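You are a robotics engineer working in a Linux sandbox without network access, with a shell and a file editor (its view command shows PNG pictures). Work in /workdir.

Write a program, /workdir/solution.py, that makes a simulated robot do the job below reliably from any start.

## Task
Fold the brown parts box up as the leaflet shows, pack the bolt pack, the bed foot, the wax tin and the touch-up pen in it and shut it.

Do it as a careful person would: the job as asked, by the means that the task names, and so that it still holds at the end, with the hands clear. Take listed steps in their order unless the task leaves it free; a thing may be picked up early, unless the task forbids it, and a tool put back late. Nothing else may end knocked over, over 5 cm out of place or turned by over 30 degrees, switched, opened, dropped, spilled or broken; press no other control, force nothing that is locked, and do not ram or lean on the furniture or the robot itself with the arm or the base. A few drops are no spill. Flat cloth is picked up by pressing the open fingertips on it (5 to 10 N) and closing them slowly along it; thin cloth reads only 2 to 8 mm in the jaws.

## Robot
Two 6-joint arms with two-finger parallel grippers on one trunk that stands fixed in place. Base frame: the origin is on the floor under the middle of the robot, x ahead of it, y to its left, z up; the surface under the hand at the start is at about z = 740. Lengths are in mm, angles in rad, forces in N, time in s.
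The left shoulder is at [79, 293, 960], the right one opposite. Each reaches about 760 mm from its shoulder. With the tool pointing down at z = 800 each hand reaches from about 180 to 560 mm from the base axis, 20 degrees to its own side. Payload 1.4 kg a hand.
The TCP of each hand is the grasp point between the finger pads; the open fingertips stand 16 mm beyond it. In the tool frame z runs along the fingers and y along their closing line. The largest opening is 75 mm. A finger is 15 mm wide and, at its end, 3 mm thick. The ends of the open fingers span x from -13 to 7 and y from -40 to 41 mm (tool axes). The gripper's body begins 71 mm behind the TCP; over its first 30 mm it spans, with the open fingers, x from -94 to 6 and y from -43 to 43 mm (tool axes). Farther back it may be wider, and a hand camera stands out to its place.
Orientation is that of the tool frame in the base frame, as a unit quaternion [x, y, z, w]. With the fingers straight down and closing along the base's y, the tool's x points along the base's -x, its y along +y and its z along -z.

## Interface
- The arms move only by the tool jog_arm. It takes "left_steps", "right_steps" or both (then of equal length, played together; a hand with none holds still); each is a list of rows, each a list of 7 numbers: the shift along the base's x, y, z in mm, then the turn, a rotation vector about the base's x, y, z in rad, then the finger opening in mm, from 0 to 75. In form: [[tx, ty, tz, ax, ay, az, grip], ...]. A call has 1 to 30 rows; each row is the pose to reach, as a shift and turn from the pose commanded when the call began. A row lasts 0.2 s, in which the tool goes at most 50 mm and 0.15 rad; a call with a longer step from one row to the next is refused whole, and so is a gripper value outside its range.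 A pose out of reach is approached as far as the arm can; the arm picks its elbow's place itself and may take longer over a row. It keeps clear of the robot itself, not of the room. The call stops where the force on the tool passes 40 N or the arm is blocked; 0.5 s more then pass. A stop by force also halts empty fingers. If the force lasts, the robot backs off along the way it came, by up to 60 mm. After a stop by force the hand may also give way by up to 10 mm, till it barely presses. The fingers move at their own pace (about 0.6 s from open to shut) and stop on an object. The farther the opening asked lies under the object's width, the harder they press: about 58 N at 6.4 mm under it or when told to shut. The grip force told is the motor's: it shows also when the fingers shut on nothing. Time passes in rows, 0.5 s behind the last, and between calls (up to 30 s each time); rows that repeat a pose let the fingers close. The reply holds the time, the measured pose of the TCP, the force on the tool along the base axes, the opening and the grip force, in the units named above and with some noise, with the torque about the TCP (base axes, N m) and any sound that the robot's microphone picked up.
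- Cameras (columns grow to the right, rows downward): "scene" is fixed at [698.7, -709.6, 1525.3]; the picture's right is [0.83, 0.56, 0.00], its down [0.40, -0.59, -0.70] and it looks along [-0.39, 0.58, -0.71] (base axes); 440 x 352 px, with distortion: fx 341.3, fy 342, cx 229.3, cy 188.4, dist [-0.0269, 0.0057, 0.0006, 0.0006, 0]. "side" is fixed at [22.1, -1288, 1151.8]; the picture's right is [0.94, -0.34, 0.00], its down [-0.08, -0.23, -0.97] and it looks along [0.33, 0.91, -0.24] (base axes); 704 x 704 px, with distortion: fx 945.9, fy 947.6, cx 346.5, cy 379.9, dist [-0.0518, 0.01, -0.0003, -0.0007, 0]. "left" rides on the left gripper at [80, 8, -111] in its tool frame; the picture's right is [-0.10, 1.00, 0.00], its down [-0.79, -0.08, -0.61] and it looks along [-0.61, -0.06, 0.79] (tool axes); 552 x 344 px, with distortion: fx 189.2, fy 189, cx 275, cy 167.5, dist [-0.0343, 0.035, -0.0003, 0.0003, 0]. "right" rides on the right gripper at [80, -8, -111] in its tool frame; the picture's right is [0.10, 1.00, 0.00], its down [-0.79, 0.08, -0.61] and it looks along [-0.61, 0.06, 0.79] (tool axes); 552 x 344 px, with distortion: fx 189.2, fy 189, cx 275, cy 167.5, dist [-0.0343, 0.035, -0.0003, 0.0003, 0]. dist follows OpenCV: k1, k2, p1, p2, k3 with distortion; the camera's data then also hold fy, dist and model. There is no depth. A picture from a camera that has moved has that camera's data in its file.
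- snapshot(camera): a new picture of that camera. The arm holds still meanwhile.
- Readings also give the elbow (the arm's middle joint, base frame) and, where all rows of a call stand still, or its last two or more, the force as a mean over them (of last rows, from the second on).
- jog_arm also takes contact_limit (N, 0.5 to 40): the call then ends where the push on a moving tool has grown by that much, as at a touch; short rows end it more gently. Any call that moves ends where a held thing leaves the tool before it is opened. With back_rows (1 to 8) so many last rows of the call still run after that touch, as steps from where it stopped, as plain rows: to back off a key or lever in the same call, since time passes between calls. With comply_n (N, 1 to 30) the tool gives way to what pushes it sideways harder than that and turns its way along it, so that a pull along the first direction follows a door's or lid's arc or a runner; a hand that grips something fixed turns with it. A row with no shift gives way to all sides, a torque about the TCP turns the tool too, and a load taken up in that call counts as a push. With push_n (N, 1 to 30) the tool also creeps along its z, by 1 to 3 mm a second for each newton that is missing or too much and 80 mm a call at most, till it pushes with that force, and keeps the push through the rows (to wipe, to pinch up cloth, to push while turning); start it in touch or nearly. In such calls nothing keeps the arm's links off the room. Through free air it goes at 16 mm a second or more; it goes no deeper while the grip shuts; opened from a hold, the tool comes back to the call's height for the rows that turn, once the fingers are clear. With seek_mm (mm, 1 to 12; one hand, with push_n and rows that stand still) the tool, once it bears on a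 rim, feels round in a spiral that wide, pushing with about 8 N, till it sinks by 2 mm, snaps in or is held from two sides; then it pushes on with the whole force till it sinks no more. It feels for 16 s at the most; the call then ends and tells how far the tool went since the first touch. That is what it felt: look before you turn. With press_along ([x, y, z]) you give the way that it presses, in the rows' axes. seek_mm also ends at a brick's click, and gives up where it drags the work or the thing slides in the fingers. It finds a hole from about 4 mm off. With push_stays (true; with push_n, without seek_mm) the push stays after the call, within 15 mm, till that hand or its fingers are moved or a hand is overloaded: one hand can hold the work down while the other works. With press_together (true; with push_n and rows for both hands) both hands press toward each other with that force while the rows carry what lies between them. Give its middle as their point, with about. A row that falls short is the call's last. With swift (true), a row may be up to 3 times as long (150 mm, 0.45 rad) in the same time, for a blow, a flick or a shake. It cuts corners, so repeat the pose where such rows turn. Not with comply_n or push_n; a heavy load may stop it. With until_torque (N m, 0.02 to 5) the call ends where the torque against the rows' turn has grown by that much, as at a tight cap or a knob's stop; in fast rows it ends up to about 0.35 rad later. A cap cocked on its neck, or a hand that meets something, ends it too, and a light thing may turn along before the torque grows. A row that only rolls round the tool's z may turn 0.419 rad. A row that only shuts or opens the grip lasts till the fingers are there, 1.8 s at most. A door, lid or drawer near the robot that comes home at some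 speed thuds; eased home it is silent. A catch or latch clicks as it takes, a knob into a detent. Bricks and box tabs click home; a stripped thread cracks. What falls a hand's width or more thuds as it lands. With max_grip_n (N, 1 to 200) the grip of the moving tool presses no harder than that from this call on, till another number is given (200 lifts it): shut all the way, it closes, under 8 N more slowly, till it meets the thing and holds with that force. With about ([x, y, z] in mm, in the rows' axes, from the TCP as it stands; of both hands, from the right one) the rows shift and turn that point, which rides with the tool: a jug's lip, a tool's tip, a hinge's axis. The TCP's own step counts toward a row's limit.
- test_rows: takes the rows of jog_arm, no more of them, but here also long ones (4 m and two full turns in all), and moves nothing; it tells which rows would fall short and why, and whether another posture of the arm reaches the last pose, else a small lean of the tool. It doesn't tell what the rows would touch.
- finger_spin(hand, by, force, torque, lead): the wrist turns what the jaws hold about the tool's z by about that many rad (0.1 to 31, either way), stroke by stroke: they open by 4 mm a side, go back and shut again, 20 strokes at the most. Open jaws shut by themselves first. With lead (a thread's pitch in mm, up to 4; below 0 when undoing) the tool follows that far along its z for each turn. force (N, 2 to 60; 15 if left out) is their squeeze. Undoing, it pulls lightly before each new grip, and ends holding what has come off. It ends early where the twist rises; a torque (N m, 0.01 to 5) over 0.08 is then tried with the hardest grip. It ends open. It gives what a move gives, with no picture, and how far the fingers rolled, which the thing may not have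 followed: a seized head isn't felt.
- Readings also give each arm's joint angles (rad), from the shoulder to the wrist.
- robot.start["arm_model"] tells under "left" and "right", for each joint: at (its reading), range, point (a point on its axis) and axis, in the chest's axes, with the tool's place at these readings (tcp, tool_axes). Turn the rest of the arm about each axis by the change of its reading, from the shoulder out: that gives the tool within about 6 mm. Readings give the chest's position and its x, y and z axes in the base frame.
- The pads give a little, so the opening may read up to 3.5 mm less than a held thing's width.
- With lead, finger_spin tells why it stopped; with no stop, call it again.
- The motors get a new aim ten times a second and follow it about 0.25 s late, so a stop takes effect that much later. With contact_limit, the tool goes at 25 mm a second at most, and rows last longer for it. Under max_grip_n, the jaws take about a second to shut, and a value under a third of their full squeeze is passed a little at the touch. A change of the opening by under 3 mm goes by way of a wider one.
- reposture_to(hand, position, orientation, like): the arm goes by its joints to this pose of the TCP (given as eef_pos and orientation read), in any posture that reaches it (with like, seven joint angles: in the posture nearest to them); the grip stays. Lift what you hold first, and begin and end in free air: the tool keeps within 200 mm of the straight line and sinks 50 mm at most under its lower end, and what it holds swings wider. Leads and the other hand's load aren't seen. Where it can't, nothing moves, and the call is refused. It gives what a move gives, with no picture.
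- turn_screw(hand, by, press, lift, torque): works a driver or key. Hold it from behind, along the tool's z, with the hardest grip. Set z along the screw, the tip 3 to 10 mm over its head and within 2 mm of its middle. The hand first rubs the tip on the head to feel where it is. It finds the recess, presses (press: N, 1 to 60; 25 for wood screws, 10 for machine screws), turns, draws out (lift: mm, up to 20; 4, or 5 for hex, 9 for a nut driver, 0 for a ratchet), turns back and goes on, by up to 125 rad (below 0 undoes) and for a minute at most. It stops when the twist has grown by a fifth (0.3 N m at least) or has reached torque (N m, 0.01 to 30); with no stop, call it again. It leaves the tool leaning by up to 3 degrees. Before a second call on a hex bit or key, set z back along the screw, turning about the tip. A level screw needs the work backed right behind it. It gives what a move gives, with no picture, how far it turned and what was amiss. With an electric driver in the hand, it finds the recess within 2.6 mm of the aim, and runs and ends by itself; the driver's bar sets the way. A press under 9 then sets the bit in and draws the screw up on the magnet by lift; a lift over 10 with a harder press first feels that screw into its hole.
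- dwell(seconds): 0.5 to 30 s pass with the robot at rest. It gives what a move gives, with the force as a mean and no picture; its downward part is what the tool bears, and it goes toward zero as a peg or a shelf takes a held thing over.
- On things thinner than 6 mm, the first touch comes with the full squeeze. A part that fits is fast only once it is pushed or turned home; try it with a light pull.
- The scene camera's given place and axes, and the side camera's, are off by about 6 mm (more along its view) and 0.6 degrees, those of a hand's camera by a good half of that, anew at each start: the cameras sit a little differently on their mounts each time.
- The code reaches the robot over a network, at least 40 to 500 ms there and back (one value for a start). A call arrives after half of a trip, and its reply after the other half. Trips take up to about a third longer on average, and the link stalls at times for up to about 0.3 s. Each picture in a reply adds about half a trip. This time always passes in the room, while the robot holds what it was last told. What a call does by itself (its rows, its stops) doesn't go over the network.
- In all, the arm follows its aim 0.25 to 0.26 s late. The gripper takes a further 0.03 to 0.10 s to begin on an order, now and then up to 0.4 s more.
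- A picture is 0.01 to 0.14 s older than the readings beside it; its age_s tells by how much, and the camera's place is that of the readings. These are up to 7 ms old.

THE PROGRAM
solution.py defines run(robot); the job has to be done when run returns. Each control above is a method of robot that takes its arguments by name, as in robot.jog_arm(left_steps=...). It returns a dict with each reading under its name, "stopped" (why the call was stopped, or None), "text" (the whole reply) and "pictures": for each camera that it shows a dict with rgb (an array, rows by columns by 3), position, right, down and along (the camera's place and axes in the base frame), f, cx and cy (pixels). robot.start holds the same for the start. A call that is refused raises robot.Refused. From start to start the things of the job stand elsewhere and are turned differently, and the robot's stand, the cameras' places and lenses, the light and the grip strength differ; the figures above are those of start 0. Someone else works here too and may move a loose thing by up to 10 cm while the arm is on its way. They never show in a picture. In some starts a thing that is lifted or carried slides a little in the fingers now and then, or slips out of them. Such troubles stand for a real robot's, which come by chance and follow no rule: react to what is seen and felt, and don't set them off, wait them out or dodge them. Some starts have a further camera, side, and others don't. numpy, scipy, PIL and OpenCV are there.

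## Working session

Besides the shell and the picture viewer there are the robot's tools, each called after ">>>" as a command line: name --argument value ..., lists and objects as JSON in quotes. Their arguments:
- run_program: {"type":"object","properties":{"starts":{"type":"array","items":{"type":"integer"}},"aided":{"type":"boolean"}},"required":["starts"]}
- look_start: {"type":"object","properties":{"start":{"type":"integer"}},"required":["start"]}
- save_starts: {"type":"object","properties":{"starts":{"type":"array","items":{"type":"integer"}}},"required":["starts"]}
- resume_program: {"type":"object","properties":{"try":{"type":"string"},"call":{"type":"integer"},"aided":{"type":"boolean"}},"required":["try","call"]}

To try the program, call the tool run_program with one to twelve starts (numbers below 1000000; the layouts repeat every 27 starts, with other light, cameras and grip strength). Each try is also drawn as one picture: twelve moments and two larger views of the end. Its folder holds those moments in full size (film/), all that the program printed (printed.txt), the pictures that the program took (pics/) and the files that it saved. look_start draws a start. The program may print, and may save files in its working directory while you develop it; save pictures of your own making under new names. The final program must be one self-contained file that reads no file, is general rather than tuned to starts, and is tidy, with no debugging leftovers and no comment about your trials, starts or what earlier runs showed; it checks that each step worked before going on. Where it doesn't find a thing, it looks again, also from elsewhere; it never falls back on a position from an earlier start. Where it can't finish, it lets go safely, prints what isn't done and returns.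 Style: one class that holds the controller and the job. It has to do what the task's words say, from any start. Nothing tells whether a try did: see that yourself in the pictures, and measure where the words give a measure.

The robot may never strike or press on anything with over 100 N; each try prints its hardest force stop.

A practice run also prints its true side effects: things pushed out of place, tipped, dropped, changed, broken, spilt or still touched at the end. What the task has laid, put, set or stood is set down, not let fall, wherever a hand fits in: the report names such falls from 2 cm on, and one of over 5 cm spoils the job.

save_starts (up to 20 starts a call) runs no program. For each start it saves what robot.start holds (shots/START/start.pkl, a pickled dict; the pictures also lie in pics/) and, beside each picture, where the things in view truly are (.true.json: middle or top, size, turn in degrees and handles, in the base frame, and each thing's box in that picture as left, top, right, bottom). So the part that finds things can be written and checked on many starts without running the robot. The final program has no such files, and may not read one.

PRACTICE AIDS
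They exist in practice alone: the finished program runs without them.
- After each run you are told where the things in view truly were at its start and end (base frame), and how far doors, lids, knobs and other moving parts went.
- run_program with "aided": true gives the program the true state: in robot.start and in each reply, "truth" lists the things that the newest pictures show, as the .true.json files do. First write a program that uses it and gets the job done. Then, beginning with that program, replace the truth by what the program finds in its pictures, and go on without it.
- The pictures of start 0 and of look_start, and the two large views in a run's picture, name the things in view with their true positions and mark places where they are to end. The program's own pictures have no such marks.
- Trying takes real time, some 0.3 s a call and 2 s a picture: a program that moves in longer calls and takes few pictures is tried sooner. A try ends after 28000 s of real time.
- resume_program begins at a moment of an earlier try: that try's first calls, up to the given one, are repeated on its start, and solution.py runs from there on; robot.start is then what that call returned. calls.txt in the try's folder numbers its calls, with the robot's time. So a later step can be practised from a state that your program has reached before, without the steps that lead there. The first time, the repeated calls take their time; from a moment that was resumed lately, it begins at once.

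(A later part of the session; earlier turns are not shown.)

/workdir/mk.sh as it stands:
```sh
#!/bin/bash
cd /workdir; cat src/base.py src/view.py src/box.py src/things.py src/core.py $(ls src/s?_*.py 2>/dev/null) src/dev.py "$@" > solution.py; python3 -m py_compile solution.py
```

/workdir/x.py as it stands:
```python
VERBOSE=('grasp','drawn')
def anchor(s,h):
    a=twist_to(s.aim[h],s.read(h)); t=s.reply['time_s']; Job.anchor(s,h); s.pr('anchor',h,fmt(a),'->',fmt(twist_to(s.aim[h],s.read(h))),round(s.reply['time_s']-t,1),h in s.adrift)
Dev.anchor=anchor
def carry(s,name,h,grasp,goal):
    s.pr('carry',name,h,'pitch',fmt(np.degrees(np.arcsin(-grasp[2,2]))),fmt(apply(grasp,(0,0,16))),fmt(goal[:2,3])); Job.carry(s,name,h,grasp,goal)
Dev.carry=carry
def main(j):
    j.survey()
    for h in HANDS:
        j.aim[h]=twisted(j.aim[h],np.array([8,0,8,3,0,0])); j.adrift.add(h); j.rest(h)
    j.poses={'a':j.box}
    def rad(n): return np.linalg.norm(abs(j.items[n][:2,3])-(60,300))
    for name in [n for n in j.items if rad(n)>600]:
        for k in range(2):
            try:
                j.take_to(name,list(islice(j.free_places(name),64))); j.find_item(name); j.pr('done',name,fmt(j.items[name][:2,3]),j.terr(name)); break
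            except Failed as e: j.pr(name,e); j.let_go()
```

```bash
cd /workdir && cat src/s3_lid.py src/box.py && ./mk.sh x.py
```

```text
    def press_home(self):
        """Press on the front wall's ridge until the inner wall's tabs click into the base."""
        h = self.front_hand
        for along in (0, 45, -45):
            place = apply(self.box, (along, -92.5, 56))
            R = self.stance(h, self.fingertip(h, Z, (0.1, 0), (0, 1))[:3, :3], lambda R: (
                (withdrawn(tip_at(R, place), by), 0, self.maps(), -14 * Z, ()) for by in (0, 40)), alone=True)
            T = tip_at(R, place)
            self.approach(h, withdrawn(T, 35), 0)
            self.confirm(h)
            self.enter(h, T, 12)
            for press in (4, 9, 15):
                self.move({h: self.arm[h].loaded(shifted(T, -3 * Z), (0, 0, 16), -press * Z)}, speed=5)
            self.dbg('ridge',h)
            self.move({h: [T, withdrawn(T, 40)]})
            if self.clicks >= 2:
                return

    # The lid

    def hold_front(self, grasp, then=()):
        """Pinch the finished front wall."""
        h = self.front_hand
        self.approach(h, withdrawn(grasp, 55), 44, then)
        self.confirm(h)
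        self.enter(h, grasp, 38)
        self.settle(h, grasp)
        if not 4 < self.fingers(h, 0) < 14:
            raise Failed("the fingers missed the front wall")

    def front_grasp(self, along, leans, tilts=(0,)):
        foot, axis, _ = self.crease("front")
        for lean in leans:
            grasp = self.box @ tool((lean, 0, -1), -X, (along, -93, 26))
            if all(self.workable(self.front_hand, about(foot, axis, -tilt) @ withdrawn(grasp, by), 8,
                                 self.maps(about(foot, axis, -tilt) @ self.box), -Z, ("side-", "top", "front", "inner",
                                                                                     "front ear+", "front ear-"))
                   for tilt, by in [(0, 55)] + [(tilt, 0) for tilt in tilts]):
                return grasp
        raise Cramped("the front wall is out of reach")

    def on_lid(self, R, spot, box, back, lid, push=0, off=0):
        """The stand of a fingertip that pushes on the lid from outside."""
        maps = self.maps(box, back=back, lid=lid)
        normal = maps["lid"][:3, 2]
        T = shifted(self.touching("lid", R, spot, maps["lid"]), -off * normal)
        return T, 0, {name: shifted(M, 5 * normal) for name, M in maps.items()}, push * normal, ()

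    def raise_back(self):
        """Tip the tray up by its front wall, put a fingertip under the lid and lay the tray down against it."""
        h, o, box = self.lid_hand, self.front_hand, self.box
        foot, axis, _ = self.crease("front")
        grasp = self.front_grasp(-20, (0.35, 0.2, 0.5, 0, 0.7), (0, 25, 50))

        def tipped(T, tilt):
            return about(foot, axis, -tilt) @ T

        def stand(R, tilt, *state):
            return self.on_lid(R, (0, 170 + tilt / 5), tipped(box, tilt), *state)
        way = [(50, 0, 0, 0, 22), (50, 10, 3, 2), *((tilt, 62 - tilt, 4, 4.5) for tilt in (38, 25, 12, 0)),
               (0, 75, 5, 5), (0, 90, 8, 5.5), (0, 90, 15, 8)]
        R = self.stance(h, self.fingertip(h, Z, (0.3, -1.6), (0, -1))[:3, :3],
                        lambda R: (stand(R, *step) for step in way[::2]), [grasp], alone=True)
        first = withdrawn(stand(R, *way[0])[0], 25)
        self.rest(o, [first], only_if_needed=True)
        self.stand_by(h, [self.maps(tipped(box, tilt)) for tilt in (0, 15, 30, 40, 50)])
        self.hold_front(grasp)
        self.move({o: [tipped(grasp, tilt) for tilt in range(10, 51, 10)]})
        self.dbg('tipped','scene')
        try:
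            self.travel(h, first, 0, self.maps(tipped(box, 47)))
        except Failed:
            self.move({o: [tipped(grasp, tilt) for tilt in range(40, -1, -10)]})
            raise
        for step in way:
            T, _, _, force, _ = stand(R, *step)
            self.move({h: self.arm[h].loaded(T, (0, 0, 16), force),
                       o: self.arm[o].loaded(tipped(grasp, step[0]), (0, 0, 0), -force - 2 * Z, 100 * step[3] * axis)})
        self.wait(HOLD)
        self.dbg('raised',o)
        self.move({h: [stand(R, 0, back, 10)[0] for back in (80, 65, 50, 40)]})
        self.move({h: withdrawn(self.at(h), 40)})
        self.fingers(o, 40)
        self.move({o: withdrawn(grasp, 55)})
        self.angles.update(back=42, lid=15)

    def stand_by(self, h, states):
        """Take a hand to the nearest place that is clear of the box in all of these states."""
        o = other_hand(h)
        other, side = self.arm[o].balls(self.at(o), 75), 1 if h == "left" else -1
        places = [self.fingertip(h, (x, side * y, z), lean, (-1, 0)) for y, x, z, lean in
                  product((330, 390, 450), (300, 240, 200), (900, 950), ((0.3, -0.4), (0, 0)))]
        rooms = [min(20, *(self.room(h, T, 0, maps, other) for maps in states)) for T in places]
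        self.travel(h, places[np.argmax(rooms)], 0)

    def shut(self):
        """Push the lid over while the other hand holds the tray, tuck its flap in and press it down."""
        h, o, box, axis = self.lid_hand, self.front_hand, self.box, self.crease("back")[1]

        def stand(R, back, lid, *push):
            return self.on_lid(rot(axis, (back + lid - 60) / 2.6) @ R, (-20, 250), box, back, lid, *push)

        def push(back, lid, force, off=0):
            T, _, _, along, _ = stand(R, back, lid, force, off)
            self.move({h: self.arm[h].loaded(T, (0, 0, 16), along if back + lid < 120 else -force * Z)}, speed=12)

        def push_through(*steps):
            for back, lid, force in steps:
                if back + lid > self.angles["back"] + self.angles["lid"]:
                    push(back, lid, force)
                    self.angles.update(back=back, lid=lid - 3)
        first = self.angles["back"], self.angles["lid"], 0, 12
        R = self.stance(h, self.fingertip(h, Z, (0.3, -1.9), (-1, -0.5))[:3, :3], lambda R: (
            stand(R, *step) for step in (first, (75, 22, 3), (88, 38, 4), (90, 90, 10))), alone=True)
        self.fingers(h, 0)
        self.approach(h, withdrawn(stand(R, *first)[0], 25), 0)
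        if sum(first[:2]) < 118:
            grasp = self.front_grasp(-45, (0.6, 0.45, 0.75, 0.3))
            self.hold_front(grasp)
            self.move({o: self.arm[o].loaded(grasp, (0, 0, 0), 2 * box[:3, 1] - 3 * Z)})
            push(*first)
            push_through((60, 20, 2), (75, 22, 3), (86, 28, 3), (88, 38, 4))
            self.dbg('half',o)
            self.fingers(o, 24)
            away = [withdrawn(about(grasp[:3, 3], axis, turn) @ grasp, by) for turn, by in ((12, 40), (20, 55))]
            self.move({o: [away[0], shifted(away[1], -100 * box[:3, 1])]}, {o: [24, 75]})
        push_through((88, 50, 4), (88, 62, 3), (88, 77, 3))
        if sum(first[:2]) < 169:
            push(88, 77, 3)
            self.glance("lid")
            tuck = self.box @ tool((0.2, 1.3, -1), (-1, 1, 1), (0, -112, 68))
            self.travel(o, withdrawn(tuck, 30), 0)
            self.move({o: tuck})
            self.settle(o, tuck)
            self.move({o: shifted(tuck, 38 * self.box[:3, 1])}, speed=5)
            push(88, 81, 3)
            self.dbg('down',o)
            self.move({o: withdrawn(tuck, 60)})
        push(90, 90, 5)
        push(90, 90, 12)
        self.wait(30)
        self.dbg('pressed',o)
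        self.move({h: [self.at(h), shifted(self.at(h), 20 * Z), shifted(self.at(h), 70 * Z + 30 * box[:3, 1])]}, speed=8)
        self.angles.update(back=90, lid=90)
        self.rest_both()
        self.wait(10)


def mirrored(outline):
    return [(-x, y) for x, y in outline[::-1]]


def whole(half):
    return half + mirrored(half)


def blank_panels():
    """Each panel of the flat blank: the panel it hangs on, a point of its crease, the way it points, its outline.

    The origin is the middle of the base, x runs across the blank and y towards the lid.
    """
    panels = {
        "base": (None, (0, 0), Y, whole([(91.5, -96.5), (91.5, 96.7)])),
        "front": ("base", (0, -96.5), -Y, whole([(93, -147.4), (93, -96.5)])),
        "top": ("front", (0, -147.4), -Y, whole([(89.5, -154.3), (89.5, -147.4)])),
        "inner": ("top", (0, -154.3), -Y, whole([(86.5, -201.7), (89.5, -154.3)])),
        "back": ("base", (0, 96.7), Y, whole([(91.5, 96.7), (91.5, 147.6)])),
        "lid": ("back", (0, 147.6), Y, whole([(87, 147.6), (87, 330.7)])),
        "flap": ("lid", (0, 330.7), Y, whole([(82, 330.7), (71.5, 372.7)])),
    }
    for s, mark in ((1, "+"), (-1, "-")):
        for name, parent, (x, y), way, outline in (
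                ("side", "base", (91.5, 0), s * X, [(91.5, -93.2), (143, -93.2), (143, 93.2), (91.5, 93.2)]),
                ("front ear", "side" + mark, (118, -93.2), -Y,
                 [(95, -151.8), (132, -151.8), (141.5, -133), (141.5, -93.2), (95, -93.2)]),
                ("back ear", "side" + mark, (118, 93.2), Y,
                 [(95, 93.2), (141.5, 93.2), (141.5, 131), (132, 150.4), (95, 150.4)]),
                ("wing", "lid", (87, 240), s * X,
                 [(87, 153), (104, 161.5), (118, 177), (130.5, 199), (130.5, 307), (87, 323)])):
            panels[name + mark] = (parent, (s * x, y), way, outline if s > 0 else mirrored(outline))
    return {name: (parent, np.array([*point, 1.5]), way, np.array(outline, float))
            for name, (parent, point, way, outline) in panels.items()}


PANELS = blank_panels()
WIDTH = {name: np.max((outline - point[:2]) @ way[:2]) for name, (_, point, way, outline) in PANELS.items()}
WORK = {"side+": (405, -90, 15, 440, 60, 0), "side-": (405, -90, 15, 440, 105), "front": (395, -15, 0, 440, 65),
        "lid": (400, -175, 0, 520, 70), "back": (385, -25, 0, 490, 70)}
PLACES = {"wing-": (12, -15, 40), "wing+": (-12, 15, -40), "front ear+": (4,), "front ear-": (-4,), "inner": (0,),
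          "front": (20, 0, 45)}
HANDLES = {"side+": "front ear+", "side-": "front ear-", "inner": "side+"}
TILTS = [(25, -55), (35, -55), (15, -55), (25, -45), (35, -45), (15, -45), (45, -50), (8, -45)]
LINKED = {**{name: [name, ear] for name, ear in HANDLES.items()}, "back": ["back", "lid"],
          **dict.fromkeys(("front", "top"), ["front", "top", "inner"])}
LANDING = {"inner": -45}
TRAY = {"side+": 89, "side-": 89, "front ear+": 90, "front ear-": 90, "front": 89.5, "top": 88, "inner": 92}
CURLS = [{"front": front, "top": top, "inner": inner} for front in range(26, 91, 8)
         for top, inner in ((44, 6), (56, 10), (56, 30), (60, 55), (76, 16), (96, 22), (96, 50))]
STOPS = {"back": 91, "lid": 93, "front": 92}
WALL = ("front", "top", "inner", "front ear+", "front ear-")


def fold(pose, angles):
    """For each panel, the map from its place in the flat blank to its place in the room."""
    maps = {None: pose}
    for name, (parent, point, way, _) in PANELS.items():
        angle = angles.get(name, 0)
        maps[name] = maps[parent] @ about(point, (way[1], -way[0], 0), angle) if angle else maps[parent]
    return maps


def panel_gap(balls, T, name):
    """Clearance between spheres and a panel that lies at T."""
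    p = apply(inv(T), balls[:, :3])
    a = PANELS[name][3]
    edge, d = np.roll(a, -1, 0) - a, p[:, None, :2] - a
    along = np.clip((d * edge).sum(2) / (edge * edge).sum(1), 0, 1)
    aside = np.linalg.norm(d - along[..., None] * edge, axis=2).min(1)
    inside = (edge[:, 0] * d[..., 1] > edge[:, 1] * d[..., 0]).all(1)
    return np.hypot(np.where(inside, 0, aside), p[:, 2] - 1.5) - 1.5 - balls[:, 3]


def box_distance(beyond):
    """Signed distances from a block, given how far the points lie beyond its faces along each axis."""
    return np.linalg.norm(np.maximum(beyond, 0), axis=1) + np.minimum(beyond.max(1), 0)


def stand_gap(balls):
    """Clearance between spheres and the robot's own stand."""
    return np.min(box_distance(balls[:, [0, 2]] - (156, 864)) - balls[:, 3])


def panel_hits(T, name, origin, targets):
    """Where, as a share of the way to each target, the rays from an origin pass through a panel; inf if they miss."""
    o, p = apply(inv(T), origin), apply(inv(T), targets)
    share = (1.5 - o[2]) / (p[:, 2] - o[2] + 1e-9)
    a = PANELS[name][3]
    edge, d = np.roll(a, -1, 0) - a, (o[:2] + share[:, None] * (p[:, :2] - o[:2]))[:, None] - a
    inside = (edge[:, 0] * d[..., 1] >= edge[:, 1] * d[..., 0]).all(1)
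    return np.where(inside & (share > 0), share, np.inf)


def rim_points():
    """Points along the edges of all panels: the panel, the place, the edge's direction, whether it is a cut edge."""
    rims = []
    for index, (name, (parent, _, _, outline)) in enumerate(PANELS.items()):
        points, ways = along_line(np.c_[np.vstack([outline, outline[:1]]), np.full(len(outline) + 1, 1.5)], 9)
        beyond = points + 0.5 * np.cross(ways, Z)
        joins = {other: np.isfinite(panel_hits(np.eye(4), other, 1e5 * Z, beyond)) for other in PANELS}
        cut = ~np.any(list(joins.values()), 0)
        keep = ~joins[parent] if parent else np.ones(len(points), bool)
        rims.append((np.full(keep.sum(), index), points[keep], ways[keep], cut[keep]))
    return [np.concatenate(part) for part in zip(*rims)]


RIM_PANEL, RIM, RIM_WAY, RIM_CUT = rim_points()
RIM_OUT = np.cross(RIM_WAY, Z)


def placed(maps, panel, points):
    """Points of the flat blank, each on its panel (by number), in the room."""
    T = np.array([maps[name] for name in PANELS])[panel]
    return np.einsum("nij,nj->ni", T[:, :3, :3], points) + T[:, :3, 3]


def card_edges(view, camera, maps, reach):
    """Look for the edges of the card near where a guess puts them, up to reach (mm) away.

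    Gives the number of each point of RIM that is in sight, its place on the blank, the pixel where it was found,
    the edge's normal in the picture and a weight, which is negative where nothing was found.
    """
    eye = camera[:3, 3]
    middle = placed(maps, RIM_PANEL, RIM)
    way = placed(maps, RIM_PANEL, RIM + RIM_WAY) - middle
    out = placed(maps, RIM_PANEL, RIM + RIM_OUT) - middle
    up = placed(maps, RIM_PANEL, RIM + Z) - middle
    pixel = np.linalg.norm(middle - eye, axis=1, keepdims=True) / view.focal[0]
    aside = unit(np.cross(way, middle - eye))
    aside *= np.where((aside * out).sum(1, keepdims=True) < 0, -1, 1)
    face = np.where((aside * up).sum(1, keepdims=True) < 0, -1.5, 1.5)
    corner = middle + face * up

    def first_hit(targets, skip_own):
        return np.min([np.where(skip_own & (RIM_PANEL == i), np.inf, panel_hits(maps[name], name, eye, targets))
                       for i, name in enumerate(PANELS)], 0)
    outer = np.minimum(first_hit(corner + (2 * pixel + 1) * aside, False),
                       first_hit(corner + (3 * pixel + 4) * aside, False))
    seen = (first_hit(middle - out, True) > 0.995) & (outer > 0.96)
    rim = np.isinf(outer)
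    seen &= rim | (abs((aside * out).sum(1)) > 0.2)
    flat = RIM + np.where(rim[:, None], face, 0) * Z
    points = np.where(rim[:, None], corner, middle)
    pixels = view.project(points, camera)
    seen &= view.shows(pixels, 5) & (view.sample(view.hidden, pixels[None])[0] == 0)
    index = np.flatnonzero(seen)
    if not len(index):
        return index, flat[index], pixels[index], pixels[index], np.zeros(0)
    span = np.clip(reach[index, None] / pixel[index], 2, 26)
    lines, normals, offsets = view.across(points[index], way[index], (points - aside)[index], span.max() + 2, camera)
    sideways = 1.5 * normals[:, None, ::-1] * (1, -1)
    profile = np.mean([view.sample(view.traits, lines + k * sideways) for k in (-1, 0, 1)], 0)
    before, at, after = profile[:, :-12], profile[:, 6:-6], profile[:, 12:]
    lines, offsets = lines[:, 6:-6], offsets[6:-6]
    browner = (before - after)[..., 0] / 0.12
    valley = (np.minimum(before, after) - at)[..., 1]
    shade = (abs(before - after)[..., 1] / 0.06 + np.maximum(valley, 0) / 0.02) * (browner < 2)
    score = np.where(rim[index, None], browner, shade) * (abs(offsets) <= span) * (view.sample(view.hidden, lines) == 0)
    best = (score / (1 + (offsets / span) ** 2)).argmax(1)
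    rows = np.arange(len(index))
    found = (score[rows, best] > 1) & (abs(offsets[best]) < span[:, 0] - 0.2)
    return index, flat[index], lines[rows, best], normals, np.where(found, 1, -1) * np.where(rim[index], 1, 0.5)


def box_gap(balls, maps):
    return min(panel_gap(balls, maps[name], name).min() for name in PANELS)
```

>>> run_program --starts '[7,8,10,23,1,11]' --aided true

```text
start 7: the program ran to its end; ended at 112 s after 61 calls; force stops 0; side effects: none; picture: runs/080_start7/film.png
truly, at the start (base frame, mm): brown parts box middle [510.0, -180.0, 741.0], turned -12.0 degrees; bolt pack middle [777.0, -364.0, 751.0], turned 168.0 degrees; brown parts box inside top [511.0, -179.0, 743.0], turned -12.0 degrees; bed foot middle [554.0, -534.0, 751.0], turned -45.0 degrees; wax tin middle [598.0, 286.0, 750.0], turned 89.0 degrees; touch-up pen middle [492.0, 261.0, 749.0], turned 84.0 degrees; brown parts box left lid wing middle [458.0, 80.0, 741.0], turned to 0.0 degrees (shut 90.0, open 0.0); brown parts box left back ear middle [422.0, -36.0, 741.0], turned to 0.0 degrees (shut 90.0, open 0.0); brown parts box lid middle [562.0, 53.0, 741.0], turned to 0.0 degrees (shut 90.0, open 0.0); brown parts box left side middle [396.0, -155.0, 741.0], turned to 0.0 degrees (shut 90.0, open 0.0); brown parts box back wall middle [537.0, -61.0, 741.0], turned to -0.0 degrees (shut 90.0, open 0.0); brown parts box lid flap middle [586.0, 163.0, 741.0], turned to 0.0 degrees (shut 90.0, open 0.0); brown parts box left front ear middle [369.0, -275.0, 741.0], turned to -0.0 degrees (shut 90.0, open 0.0); brown parts box inner wall middle [471.0, -356.0, 741.0], turned to 0.0 degrees (shut 90.0, open 0.0); brown parts box wall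 top middle [478.0, -328.0, 741.0], turned to -0.0 degrees (shut 90.0, open 0.0); brown parts box right lid wing middle [667.0, 33.0, 741.0], turned to 0.0 degrees (shut 90.0, open 0.0)
truly, at the end (base frame, mm): brown parts box middle [510.0, -180.0, 741.0], turned -12.0 degrees; bolt pack middle [492.0, -465.0, 751.0], turned -179.0 degrees; brown parts box inside top [511.0, -179.0, 743.0], turned -12.0 degrees; bed foot middle [554.0, -534.0, 751.0], turned -45.0 degrees; wax tin middle [598.0, 286.0, 750.0], turned 89.0 degrees; touch-up pen middle [492.0, 261.0, 749.0], turned 84.0 degrees; brown parts box inner wall middle [471.0, -356.0, 741.0], turned to 0.0 degrees (shut 90.0, open 0.0); brown parts box wall top middle [478.0, -328.0, 741.0], turned to -0.0 degrees (shut 90.0, open 0.0); brown parts box front wall middle [484.0, -300.0, 741.0], turned to -0.0 degrees (shut 90.0, open 0.0); brown parts box left front ear middle [369.0, -275.0, 741.0], turned to -0.0 degrees (shut 90.0, open 0.0); brown parts box right front ear middle [598.0, -325.0, 741.0], turned to -0.0 degrees (shut 90.0, open 0.0); brown parts box left lid wing middle [458.0, 80.0, 741.0], turned to 0.0 degrees (shut 90.0, open 0.0); brown parts box left side middle [396.0, -155.0, 741.0], turned to 0.0 degrees (shut 90.0, open 0.0); brown parts box lid flap middle [586.0, 163.0, 741.0], turned to 0.0 degrees (shut 90.0, open 0.0); brown parts box right side middle [625.0, -206.0, 741.0], turned to 0.0 degrees (shut 90.0, open 0.0); brown parts box lid middle [562.0, 53.0, 741.0], turned to 0.0 degrees (shut 90.0, open 0.0)
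truly, parts that move: brown parts box left lid wing turns from 90 (shut) to 0 (open) degrees: 0 at the start, 0 to 0 on the way, 0 at the end; brown parts box left back ear turns from 90 (shut) to 0 (open) degrees: 0 at the start, 0 to 0 on the way, 0 at the end; brown parts box lid turns from 90 (shut) to 0 (open) degrees: 0 at the start, 0 to 0 on the way, 0 at the end; brown parts box left side turns from 90 (shut) to 0 (open) degrees: 0 at the start, 0 to 0 on the way, 0 at the end; brown parts box back wall turns from 90 (shut) to 0 (open) degrees: -0 at the start, -0 to -0 on the way, -0 at the end; brown parts box lid flap turns from 90 (shut) to 0 (open) degrees: 0 at the start, 0 to 0 on the way, 0 at the end; brown parts box left front ear turns from 90 (shut) to 0 (open) degrees: -0 at the start, -0 to -0 on the way, -0 at the end; brown parts box inner wall turns from 90 (shut) to 0 (open) degrees: 0 at the start, 0 to 0 on the way, 0 at the end

start 8: the program ran to its end; ended at 246 s after 147 calls; force stops 0; side effects: none; picture: runs/080_start8/film.png
truly, at the start (base frame, mm): brown parts box middle [503.0, -5.0, 741.0], turned 27.0 degrees; bolt pack middle [776.0, -351.0, 751.0], turned 103.0 degrees; brown parts box inside top [503.0, -4.0, 743.0], turned 27.0 degrees; bed foot middle [409.0, -373.0, 751.0], turned 28.0 degrees; wax tin middle [696.0, 442.0, 750.0], turned -170.0 degrees; touch-up pen middle [588.0, 345.0, 749.0], turned 97.0 degrees; brown parts box lid middle [395.0, 208.0, 741.0], turned to -0.0 degrees (shut 90.0, open 0.0); brown parts box left lid wing middle [298.0, 163.0, 741.0], turned to 0.0 degrees (shut 90.0, open 0.0); brown parts box back wall middle [448.0, 104.0, 741.0], turned to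 -0.0 degrees (shut 90.0, open 0.0); brown parts box left back ear middle [344.0, 50.0, 741.0], turned to 0.0 degrees (shut 90.0, open 0.0); brown parts box lid flap middle [344.0, 308.0, 741.0], turned to 0.0 degrees (shut 90.0, open 0.0); brown parts box right lid wing middle [489.0, 260.0, 741.0], turned to 0.0 degrees (shut 90.0, open 0.0); brown parts box right back ear middle [553.0, 156.0, 741.0], turned to 0.0 degrees (shut 90.0, open 0.0); brown parts box left side middle [399.0, -58.0, 741.0], turned to 0.0 degrees (shut 90.0, open 0.0); brown parts box left front ear middle [455.0, -168.0, 741.0], turned to -0.0 degrees (shut 90.0, open 0.0); brown parts box right side middle [608.0, 48.0, 741.0], turned to 0.0 degrees (shut 90.0, open 0.0)
truly, at the end (base frame, mm): brown parts box middle [503.0, -5.0, 741.0], turned 27.0 degrees; bolt pack middle [519.0, -310.0, 751.0], turned 135.0 degrees; brown parts box inside top [503.0, -4.0, 743.0], turned 27.0 degrees; bed foot middle [409.0, -373.0, 751.0], turned 28.0 degrees; wax tin middle [481.0, 444.0, 750.0], turned 154.0 degrees; touch-up pen middle [588.0, 345.0, 749.0], turned 97.0 degrees; brown parts box left front ear middle [455.0, -168.0, 741.0], turned to -0.0 degrees (shut 90.0, open 0.0); brown parts box inner wall middle [585.0, -165.0, 741.0], turned to -0.0 degrees (shut 90.0, open 0.0); brown parts box wall top middle [572.0, -140.0, 741.0], turned to -0.0 degrees (shut 90.0, open 0.0); brown parts box lid flap middle [344.0, 308.0, 741.0], turned to 0.0 degrees (shut 90.0, open 0.0); brown parts box front wall middle [559.0, -114.0, 741.0], turned to -0.0 degrees (shut 90.0, open 0.0); brown parts box right lid wing middle [489.0, 260.0, 741.0], turned to 0.0 degrees (shut 90.0, open 0.0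); brown parts box left side middle [399.0, -58.0, 741.0], turned to 0.0 degrees (shut 90.0, open 0.0); brown parts box lid middle [395.0, 208.0, 741.0], turned to -0.0 degrees (shut 90.0, open 0.0); brown parts box right front ear middle [663.0, -62.0, 741.0], turned to -0.0 degrees (shut 90.0, open 0.0); brown parts box right back ear middle [553.0, 156.0, 741.0], turned to 0.0 degrees (shut 90.0, open 0.0)
truly, parts that move: brown parts box lid turns from 90 (shut) to 0 (open) degrees: -0 at the start, -0 to -0 on the way, -0 at the end; brown parts box left lid wing turns from 90 (shut) to 0 (open) degrees: 0 at the start, 0 to 0 on the way, 0 at the end; brown parts box back wall turns from 90 (shut) to 0 (open) degrees: -0 at the start, -0 to -0 on the way, -0 at the end; brown parts box left back ear turns from 90 (shut) to 0 (open) degrees: 0 at the start, 0 to 0 on the way, 0 at the end; brown parts box lid flap turns from 90 (shut) to 0 (open) degrees: 0 at the start, 0 to 0 on the way, 0 at the end; brown parts box right lid wing turns from 90 (shut) to 0 (open) degrees: 0 at the start, 0 to 0 on the way, 0 at the end; brown parts box right back ear turns from 90 (shut) to 0 (open) degrees: 0 at the start, 0 to 0 on the way, 0 at the end; brown parts box left side turns from 90 (shut) to 0 (open) degrees: 0 at the start, 0 to 0 on the way, 0 at the end

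start 10: the program ran to its end; ended at 88 s after 52 calls; force stops 0; side effects: none; picture: runs/080_start10/film.png
truly, at the start (base frame, mm): brown parts box middle [478.0, -180.0, 741.0], turned -8.0 degrees; bolt pack middle [397.0, -425.0, 751.0], turned 130.0 degrees; brown parts box inside top [479.0, -178.0, 743.0], turned -8.0 degrees; bed foot middle [763.0, -470.0, 751.0], turned -43.0 degrees; wax tin middle [545.0, 379.0, 750.0], turned -124.0 degrees; touch-up pen middle [516.0, 283.0, 749.0], turned 73.0 degrees; brown parts box left lid wing middle [406.0, 75.0, 741.0], turned to 0.0 degrees (shut 90.0, open 0.0); brown parts box left back ear middle [380.0, -43.0, 741.0], turned to 0.0 degrees (shut 90.0, open 0.0); brown parts box lid middle [512.0, 57.0, 741.0], turned to 0.0 degrees (shut 90.0, open 0.0); brown parts box lid flap middle [528.0, 168.0, 741.0], turned to 0.0 degrees (shut 90.0, open 0.0); brown parts box back wall middle [496.0, -59.0, 741.0], turned to -0.0 degrees (shut 90.0, open 0.0); brown parts box left side middle [362.0, -164.0, 741.0], turned to 0.0 degrees (shut 90.0, open 0.0); brown parts box left front ear middle [345.0, -285.0, 741.0], turned to -0.0 degrees (shut 90.0, open 0.0); brown parts box inner wall middle [453.0, -358.0, 741.0], turned to 0.0 degrees (shut 90.0, open 0.0); brown parts box right lid wing middle [619.0, 45.0, 741.0], turned to 0.0 degrees (shut 90.0, open 0.0); brown parts box wall top middle [457.0, -330.0, 741.0], turned to -0.0 degrees (shut 90.0, open 0.0)
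truly, at the end (base frame, mm): brown parts box middle [478.0, -180.0, 741.0], turned -8.0 degrees; bolt pack middle [397.0, -425.0, 751.0], turned 130.0 degrees; brown parts box inside top [479.0, -178.0, 743.0], turned -8.0 degrees; bed foot middle [803.0, -491.0, 751.0], turned -102.0 degrees; wax tin middle [545.0, 379.0, 750.0], turned -124.0 degrees; touch-up pen middle [516.0, 283.0, 749.0], turned 73.0 degrees; brown parts box right front ear middle [577.0, -318.0, 741.0], turned to -0.0 degrees (shut 90.0, open 0.0); sealed parcel middle [940.0, -594.0, 821.0], turned -94.0 degrees; sealed parcel middle [940.0, -590.0, 767.0], turned -87.0 degrees; brown parts box left lid wing middle [406.0, 75.0, 741.0], turned to 0.0 degrees (shut 90.0, open 0.0); brown parts box lid flap middle [528.0, 168.0, 741.0], turned to 0.0 degrees (shut 90.0, open 0.0); leaflet middle [892.0, -201.0, 873.0], turned -85.0 degrees; brown parts box inner wall middle [453.0, -358.0, 741.0], turned to 0.0 degrees (shut 90.0, open 0.0); brown parts box right side middle [594.0, -196.0, 741.0], turned to 0.0 degrees (shut 90.0, open 0.0); brown parts box wall top middle [457.0, -330.0, 741.0], turned to -0.0 degrees (shut 90.0, open 0.0); brown parts box lid middle [512.0, 57.0, 741.0], turned to 0.0 degrees (shut 90.0, open 0.0)
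truly, parts that move: brown parts box left lid wing turns from 90 (shut) to 0 (open) degrees: 0 at the start, 0 to 0 on the way, 0 at the end; brown parts box left back ear turns from 90 (shut) to 0 (open) degrees: 0 at the start, 0 to 0 on the way, 0 at the end; brown parts box lid turns from 90 (shut) to 0 (open) degrees: 0 at the start, 0 to 0 on the way, 0 at the end; brown parts box lid flap turns from 90 (shut) to 0 (open) degrees: 0 at the start, 0 to 0 on the way, 0 at the end; brown parts box back wall turns from 90 (shut) to 0 (open) degrees: -0 at the start, -0 to -0 on the way, -0 at the end; brown parts box left side turns from 90 (shut) to 0 (open) degrees: 0 at the start, 0 to 0 on the way, 0 at the end; brown parts box left front ear turns from 90 (shut) to 0 (open) degrees: -0 at the start, -0 to -0 on the way, -0 at the end; brown parts box inner wall turns from 90 (shut) to 0 (open) degrees: 0 at the start, 0 to 0 on the way, 0 at the end

start 23: the program ran to its end; ended at 89 s after 54 calls; force stops 0; side effects: none; picture: runs/080_start23/film.png
truly, at the start (base frame, mm): brown parts box middle [507.0, -58.0, 741.0], turned 2.0 degrees; bolt pack middle [514.0, -434.0, 751.0], turned -30.0 degrees; brown parts box inside top [506.0, -56.0, 743.0], turned 2.0 degrees; bed foot middle [378.0, -322.0, 751.0], turned 94.0 degrees; wax tin middle [778.0, 403.0, 750.0], turned -121.0 degrees; touch-up pen middle [455.0, 452.0, 749.0], turned 62.0 degrees; brown parts box left front ear middle [395.0, -185.0, 741.0], turned to -0.0 degrees (shut 90.0, open 0.0); brown parts box left side middle [389.0, -63.0, 741.0], turned to 0.0 degrees (shut 90.0, open 0.0); brown parts box front wall middle [512.0, -180.0, 741.0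], turned to -0.0 degrees (shut 90.0, open 0.0); brown parts box left back ear middle [384.0, 59.0, 741.0], turned to 0.0 degrees (shut 90.0, open 0.0); brown parts box wall top middle [513.0, -209.0, 741.0], turned to -0.0 degrees (shut 90.0, open 0.0); brown parts box inner wall middle [514.0, -237.0, 741.0], turned to 0.0 degrees (shut 90.0, open 0.0); brown parts box lid flap middle [492.0, 293.0, 741.0], turned to 0.0 degrees (shut 90.0, open 0.0); brown parts box back wall middle [501.0, 64.0, 741.0], turned to -0.0 degrees (shut 90.0, open 0.0); brown parts box left lid wing middle [389.0, 180.0, 741.0], turned to 0.0 degrees (shut 90.0, open 0.0); brown parts box right front ear middle [629.0, -175.0, 741.0], turned to -0.0 degrees (shut 90.0, open 0.0)
truly, at the end (base frame, mm): brown parts box middle [507.0, -58.0, 741.0], turned 2.0 degrees; bolt pack middle [514.0, -434.0, 751.0], turned -30.0 degrees; brown parts box inside top [506.0, -56.0, 743.0], turned 2.0 degrees; bed foot middle [378.0, -322.0, 751.0], turned 94.0 degrees; wax tin middle [806.0, 414.0, 750.0], turned -92.0 degrees; touch-up pen middle [455.0, 452.0, 749.0], turned 62.0 degrees; brown parts box left front ear middle [395.0, -185.0, 741.0], turned to -0.0 degrees (shut 90.0, open 0.0); brown parts box right lid wing middle [603.0, 189.0, 741.0], turned to 0.0 degrees (shut 90.0, open 0.0); brown parts box lid flap middle [492.0, 293.0, 741.0], turned to 0.0 degrees (shut 90.0, open 0.0); brown parts box inner wall middle [514.0, -237.0, 741.0], turned to 0.0 degrees (shut 90.0, open 0.0); brown parts box wall top middle [513.0, -209.0, 741.0], turned to -0.0 degrees (shut 90.0, open 0.0); brown parts box front wall middle [512.0, -180.0, 741.0], turned to -0.0 degrees (shut 90.0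, open 0.0); brown parts box left side middle [389.0, -63.0, 741.0], turned to 0.0 degrees (shut 90.0, open 0.0); brown parts box lid middle [496.0, 181.0, 741.0], turned to 0.0 degrees (shut 90.0, open 0.0); brown parts box right back ear middle [618.0, 69.0, 741.0], turned to 0.0 degrees (shut 90.0, open 0.0); brown parts box right front ear middle [629.0, -175.0, 741.0], turned to -0.0 degrees (shut 90.0, open 0.0)
truly, parts that move: brown parts box left front ear turns from 90 (shut) to 0 (open) degrees: -0 at the start, -0 to -0 on the way, -0 at the end; brown parts box left side turns from 90 (shut) to 0 (open) degrees: 0 at the start, 0 to 0 on the way, 0 at the end; brown parts box front wall turns from 90 (shut) to 0 (open) degrees: -0 at the start, -0 to -0 on the way, -0 at the end; brown parts box left back ear turns from 90 (shut) to 0 (open) degrees: 0 at the start, 0 to 0 on the way, 0 at the end; brown parts box wall top turns from 90 (shut) to 0 (open) degrees: -0 at the start, -0 to -0 on the way, -0 at the end; brown parts box inner wall turns from 90 (shut) to 0 (open) degrees: 0 at the start, 0 to 0 on the way, 0 at the end; brown parts box lid flap turns from 90 (shut) to 0 (open) degrees: 0 at the start, 0 to 0 on the way, 0 at the end; brown parts box back wall turns from 90 (shut) to 0 (open) degrees: -0 at the start, -0 to -0 on the way, -0 at the end

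start 1: the program ran to its end; ended at 128 s after 58 calls; force stops 0; side effects: none; picture: runs/080_start1/film.png
truly, at the start (base frame, mm): brown parts box middle [531.0, -17.0, 741.0], turned 28.0 degrees; bolt pack middle [497.0, -391.0, 751.0], turned -147.0 degrees; brown parts box inside top [531.0, -15.0, 743.0], turned 28.0 degrees; bed foot middle [743.0, -221.0, 751.0], turned -111.0 degrees; wax tin middle [528.0, 456.0, 750.0], turned 70.0 degrees; touch-up pen middle [390.0, 360.0, 749.0], turned 94.0 degrees; brown parts box left lid wing middle [323.0, 148.0, 741.0], turned to 0.0 degrees (shut 90.0, open 0.0); brown parts box left back ear middle [371.0, 36.0, 741.0], turned to 0.0 degrees (shut 90.0, open 0.0); brown parts box lid middle [420.0, 195.0, 741.0], turned to 0.0 degrees (shut 90.0, open 0.0); brown parts box back wall middle [474.0, 91.0, 741.0], turned to -0.0 degrees (shut 90.0, open 0.0); brown parts box lid flap middle [367.0, 294.0, 741.0], turned to 0.0 degrees (shut 90.0, open 0.0); brown parts box left side middle [428.0, -72.0, 741.0], turned to 0.0 degrees (shut 90.0, open 0.0); brown parts box right lid wing middle [513.0, 248.0, 741.0], turned to 0.0 degrees (shut 90.0, open 0.0); brown parts box right back ear middle [578.0, 145.0, 741.0], turned to 0.0 degrees (shut 90.0, open 0.0); brown parts box right side middle [635.0, 38.0, 741.0], turned to 0.0 degrees (shut 90.0, open 0.0); brown parts box left front ear middle [485.0, -180.0, 741.0], turned to -0.0 degrees (shut 90.0, open 0.0)
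truly, at the end (base frame, mm): brown parts box middle [531.0, -17.0, 741.0], turned 28.0 degrees; bolt pack middle [497.0, -391.0, 751.0], turned -147.0 degrees; brown parts box inside top [531.0, -15.0, 743.0], turned 28.0 degrees; bed foot middle [483.0, -280.0, 751.0], turned -92.0 degrees; wax tin middle [528.0, 456.0, 750.0], turned 70.0 degrees; touch-up pen middle [390.0, 360.0, 749.0], turned 94.0 degrees; brown parts box left front ear middle [485.0, -180.0, 741.0], turned to -0.0 degrees (shut 90.0, open 0.0); brown parts box lid flap middle [367.0, 294.0, 741.0], turned to 0.0 degrees (shut 90.0, open 0.0); brown parts box lid middle [420.0, 195.0, 741.0], turned to 0.0 degrees (shut 90.0, open 0.0); brown parts box inner wall middle [615.0, -176.0, 741.0], turned to 0.0 degrees (shut 90.0, open 0.0); brown parts box wall top middle [602.0, -151.0, 741.0], turned to -0.0 degrees (shut 90.0, open 0.0); brown parts box left side middle [428.0, -72.0, 741.0], turned to 0.0 degrees (shut 90.0, open 0.0); brown parts box left lid wing middle [323.0, 148.0, 741.0], turned to 0.0 degrees (shut 90.0, open 0.0); brown parts box front wall middle [588.0, -125.0, 741.0], turned to -0.0 degrees (shut 90.0, open 0.0); brown parts box right lid wing middle [513.0, 248.0, 741.0], turned to 0.0 degrees (shut 90.0, open 0.0); brown parts box back wall middle [474.0, 91.0, 741.0], turned to -0.0 degrees (shut 90.0, open 0.0)
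truly, parts that move: brown parts box left lid wing turns from 90 (shut) to 0 (open) degrees: 0 at the start, 0 to 0 on the way, 0 at the end; brown parts box left back ear turns from 90 (shut) to 0 (open) degrees: 0 at the start, 0 to 0 on the way, 0 at the end; brown parts box lid turns from 90 (shut) to 0 (open) degrees: 0 at the start, 0 to 0 on the way, 0 at the end; brown parts box back wall turns from 90 (shut) to 0 (open) degrees: -0 at the start, -0 to -0 on the way, -0 at the end; brown parts box lid flap turns from 90 (shut) to 0 (open) degrees: 0 at the start, 0 to 0 on the way, 0 at the end; brown parts box left side turns from 90 (shut) to 0 (open) degrees: 0 at the start, 0 to 0 on the way, 0 at the end; brown parts box right lid wing turns from 90 (shut) to 0 (open) degrees: 0 at the start, 0 to 0 on the way, 0 at the end; brown parts box right back ear turns from 90 (shut) to 0 (open) degrees: 0 at the start, 0 to 0 on the way, 0 at the end

start 11: the program ran to its end; ended at 110 s after 62 calls; force stops 0; side effects: none; picture: runs/080_start11/film.png
truly, at the start (base frame, mm): brown parts box middle [492.0, 16.0, 741.0], turned 32.0 degrees; bolt pack middle [715.0, -306.0, 751.0], turned 132.0 degrees; brown parts box inside top [491.0, 17.0, 743.0], turned 32.0 degrees; bed foot middle [450.0, -399.0, 751.0], turned 98.0 degrees; wax tin middle [457.0, 510.0, 750.0], turned -85.0 degrees; touch-up pen middle [476.0, 415.0, 749.0], turned 58.0 degrees; brown parts box left lid wing middle [273.0, 166.0, 741.0], turned to 0.0 degrees (shut 90.0, open 0.0); brown parts box left back ear middle [328.0, 58.0, 741.0], turned to 0.0 degrees (shut 90.0, open 0.0); brown parts box lid middle [366.0, 219.0, 741.0], turned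 to 0.0 degrees (shut 90.0, open 0.0); brown parts box back wall middle [428.0, 120.0, 741.0], turned to -0.0 degrees (shut 90.0, open 0.0); brown parts box lid flap middle [307.0, 315.0, 741.0], turned to 0.0 degrees (shut 90.0, open 0.0); brown parts box left side middle [392.0, -46.0, 741.0], turned to 0.0 degrees (shut 90.0, open 0.0); brown parts box right lid wing middle [456.0, 279.0, 741.0], turned to 0.0 degrees (shut 90.0, open 0.0); brown parts box right back ear middle [527.0, 181.0, 741.0], turned to 0.0 degrees (shut 90.0, open 0.0); brown parts box right side middle [592.0, 77.0, 741.0], turned to 0.0 degrees (shut 90.0, open 0.0); brown parts box left front ear middle [457.0, -150.0, 741.0], turned to -0.0 degrees (shut 90.0, open 0.0)
truly, at the end (base frame, mm): brown parts box middle [492.0, 16.0, 741.0], turned 32.0 degrees; bolt pack middle [513.0, -306.0, 751.0], turned 141.0 degrees; brown parts box inside top [491.0, 17.0, 743.0], turned 32.0 degrees; bed foot middle [450.0, -399.0, 751.0], turned 98.0 degrees; wax tin middle [457.0, 510.0, 750.0], turned -85.0 degrees; touch-up pen middle [476.0, 415.0, 749.0], turned 58.0 degrees; brown parts box left front ear middle [457.0, -150.0, 741.0], turned to -0.0 degrees (shut 90.0, open 0.0); brown parts box inner wall middle [586.0, -137.0, 741.0], turned to 0.0 degrees (shut 90.0, open 0.0); brown parts box lid middle [366.0, 219.0, 741.0], turned to 0.0 degrees (shut 90.0, open 0.0); brown parts box wall top middle [571.0, -113.0, 741.0], turned to -0.0 degrees (shut 90.0, open 0.0); brown parts box lid flap middle [307.0, 315.0, 741.0], turned to 0.0 degrees (shut 90.0, open 0.0); brown parts box front wall middle [556.0, -88.0, 741.0], turned to -0.0 degrees (shut 90.0, open 0.0); brown parts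 box right lid wing middle [456.0, 279.0, 741.0], turned to 0.0 degrees (shut 90.0, open 0.0); brown parts box left lid wing middle [273.0, 166.0, 741.0], turned to 0.0 degrees (shut 90.0, open 0.0); brown parts box back wall middle [428.0, 120.0, 741.0], turned to -0.0 degrees (shut 90.0, open 0.0); brown parts box left side middle [392.0, -46.0, 741.0], turned to 0.0 degrees (shut 90.0, open 0.0)
truly, parts that move: brown parts box left lid wing turns from 90 (shut) to 0 (open) degrees: 0 at the start, 0 to 0 on the way, 0 at the end; brown parts box left back ear turns from 90 (shut) to 0 (open) degrees: 0 at the start, 0 to 0 on the way, 0 at the end; brown parts box lid turns from 90 (shut) to 0 (open) degrees: 0 at the start, 0 to 0 on the way, 0 at the end; brown parts box back wall turns from 90 (shut) to 0 (open) degrees: -0 at the start, -0 to -0 on the way, -0 at the end; brown parts box lid flap turns from 90 (shut) to 0 (open) degrees: 0 at the start, 0 to 0 on the way, 0 at the end; brown parts box left side turns from 90 (shut) to 0 (open) degrees: 0 at the start, 0 to 0 on the way, 0 at the end; brown parts box right lid wing turns from 90 (shut) to 0 (open) degrees: 0 at the start, 0 to 0 on the way, 0 at the end; brown parts box right back ear turns from 90 (shut) to 0 (open) degrees: 0 at the start, 0 to 0 on the way, 0 at the end
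```

```bash
cd /workdir && for s in 7 8 10 23 1 11; do echo "--- $s"; cut -c1-190 runs/080_start$s/log.txt | grep -v ' obs '; done
```

```text
--- 7
anchor left -6,-1,-10,-3,0,0 -> 0,1,0,0,0,0 0.9 False
anchor right -7,0,-7,-3,0,0 -> -1,0,-1,0,0,0 0.9 False
item bolt pack 779,-365 err -2,1,-0 z751
carry bolt pack right pitch 40 -24,0,14 480,-460
close bolt pack 15,-6,0 err -17,6,-0 z751
48 grasp r tip 277,-125,22 g 44.3/52 | dB 0,1,0,0 
done bolt pack 493,-465 err -1,0,1 z751
--- 8
anchor left -7,0,-7,-3,0,0 -> 0,1,1,0,0,0 1.0 False
anchor right -8,-1,-9,-3,0,0 -> -1,0,0,0,0,0 1.0 False
item bolt pack 770,-346 err 6,-5,1 z751
draw bolt pack (31, 0, 58) 0
close bolt pack 2,-10,-2 err 4,6,-1 z751
43 drawn r tip 84,-408,26 g 0.0/37 | dB 5,0,-1,-1 
item bolt pack 767,-346 err 6,-5,1 z751
draw bolt pack (33, 0, 58) 0
close bolt pack 1,-6,-2 err 5,1,-1 z751
55 drawn r tip 80,-402,26 g 0.1/41 | dB 5,0,-1,-1 
item bolt pack 773,-357 err -2,6,-0 z751
draw bolt pack (30, 0, 58) 0
close bolt pack -6,2,-1 err 3,4,-1 z751
66 drawn r tip 79,-407,25 g 0.1/39 | dB 5,0,-1,-1 
item bolt pack 737,-351 err 3,4,-1 z751
draw bolt pack (44, 25, -58) 0
close bolt pack -1,4,1 err 4,0,1 z751
78 drawn r tip 35,-384,20 g 0.0/38 | dB 5,0,-1,-1 
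item bolt pack 697,-361 err 6,-4,-1 z751
carry bolt pack right pitch 40 -2,0,14 510,-310
close bolt pack 1,-3,1 err 5,0,-0 z751
93 grasp r tip 15,-415,16 g 44.2/52 | dB 5,0,-1,-1 
done bolt pack 513,-307 err 6,-3,0 z751
item wax tin 690,444 err 6,-2,-4 z750
carry wax tin left pitch 47 2,0,12 510,410
close wax tin 5,3,0 err 1,-5,-4 z750
120 grasp l tip 385,313,10 g 0.2/36 | dB 5,0,-1,0 
wax tin the fingers missed the wax tin
item wax tin 745,391 err -10,-2,26 z750
carry wax tin left pitch 40 -1,-2,14 480,440
close wax tin -10,0,0 err 0,-2,26 z750
135 grasp l tip 396,241,12 g 50.3/53 | dB 5,0,-1,0 
done wax tin 472,447 err 9,-3,-6 z750
--- 10
anchor left -7,0,-7,-3,0,0 -> -1,1,0,0,0,0 0.8 False
anchor right -7,0,-9,-2,0,0 -> -1,1,0,0,0,0 0.8 False
item bed foot 760,-470 err 3,0,-8 z751
carry bed foot right pitch 35 -2,5,15 480,-490
close bed foot 6,-5,6 err -2,6,-2 z751
46 grasp r tip 334,-253,33 g 0.0/45 | dB 5,0,0,0 
bed foot the fingers missed the bed foot
item bed foot 799,-492 err 4,2,-3 z751
bed foot the bed foot is out of reach
--- 23
anchor left -8,0,-9,-3,0,0 -> 0,1,0,0,-1,0 0.9 False
anchor right -6,0,-7,-3,0,0 -> -1,0,0,0,0,0 0.8 False
item wax tin 774,393 err 4,10,-45 z750
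carry wax tin left pitch 35 -6,0,15 600,380
close wax tin 6,16,0 err -2,-6,-45 z750
48 grasp l tip 278,456,15 g 0.1/41 | dB -3,1,0,0 
wax tin the fingers missed the wax tin
item wax tin 808,415 err -2,-1,-1 z750
wax tin the wax tin is out of reach
--- 1
anchor left -9,1,-7,-3,0,0 -> -1,0,0,0,0,0 1.2 False
anchor right -7,0,-8,-3,0,0 -> -1,0,0,0,0,0 1.2 False
item bed foot 742,-214 err 0,-7,6 z751
carry bed foot right pitch 40 0,-2,14 480,-280
close bed foot 6,-3,-6 err -5,-4,0 z751
46 grasp r tip 98,-282,10 g 48.7/51 | dB 2,-2,-1,0 
done bed foot 478,-282 err 5,2,-4 z751
--- 11
anchor left -7,-1,-6,-3,0,0 -> 0,1,0,0,0,0 0.9 False
anchor right -7,0,-9,-3,0,0 -> -1,1,-1,0,0,0 0.9 False
item bolt pack 714,-308 err 1,2,1 z751
carry bolt pack right pitch 40 -2,0,14 510,-310
close bolt pack 8,-4,-1 err -7,6,-0 z751
48 grasp r tip 20,-396,11 g 44.7/58 | dB -2,4,0,0 
done bolt pack 511,-308 err 2,2,0 z751
```

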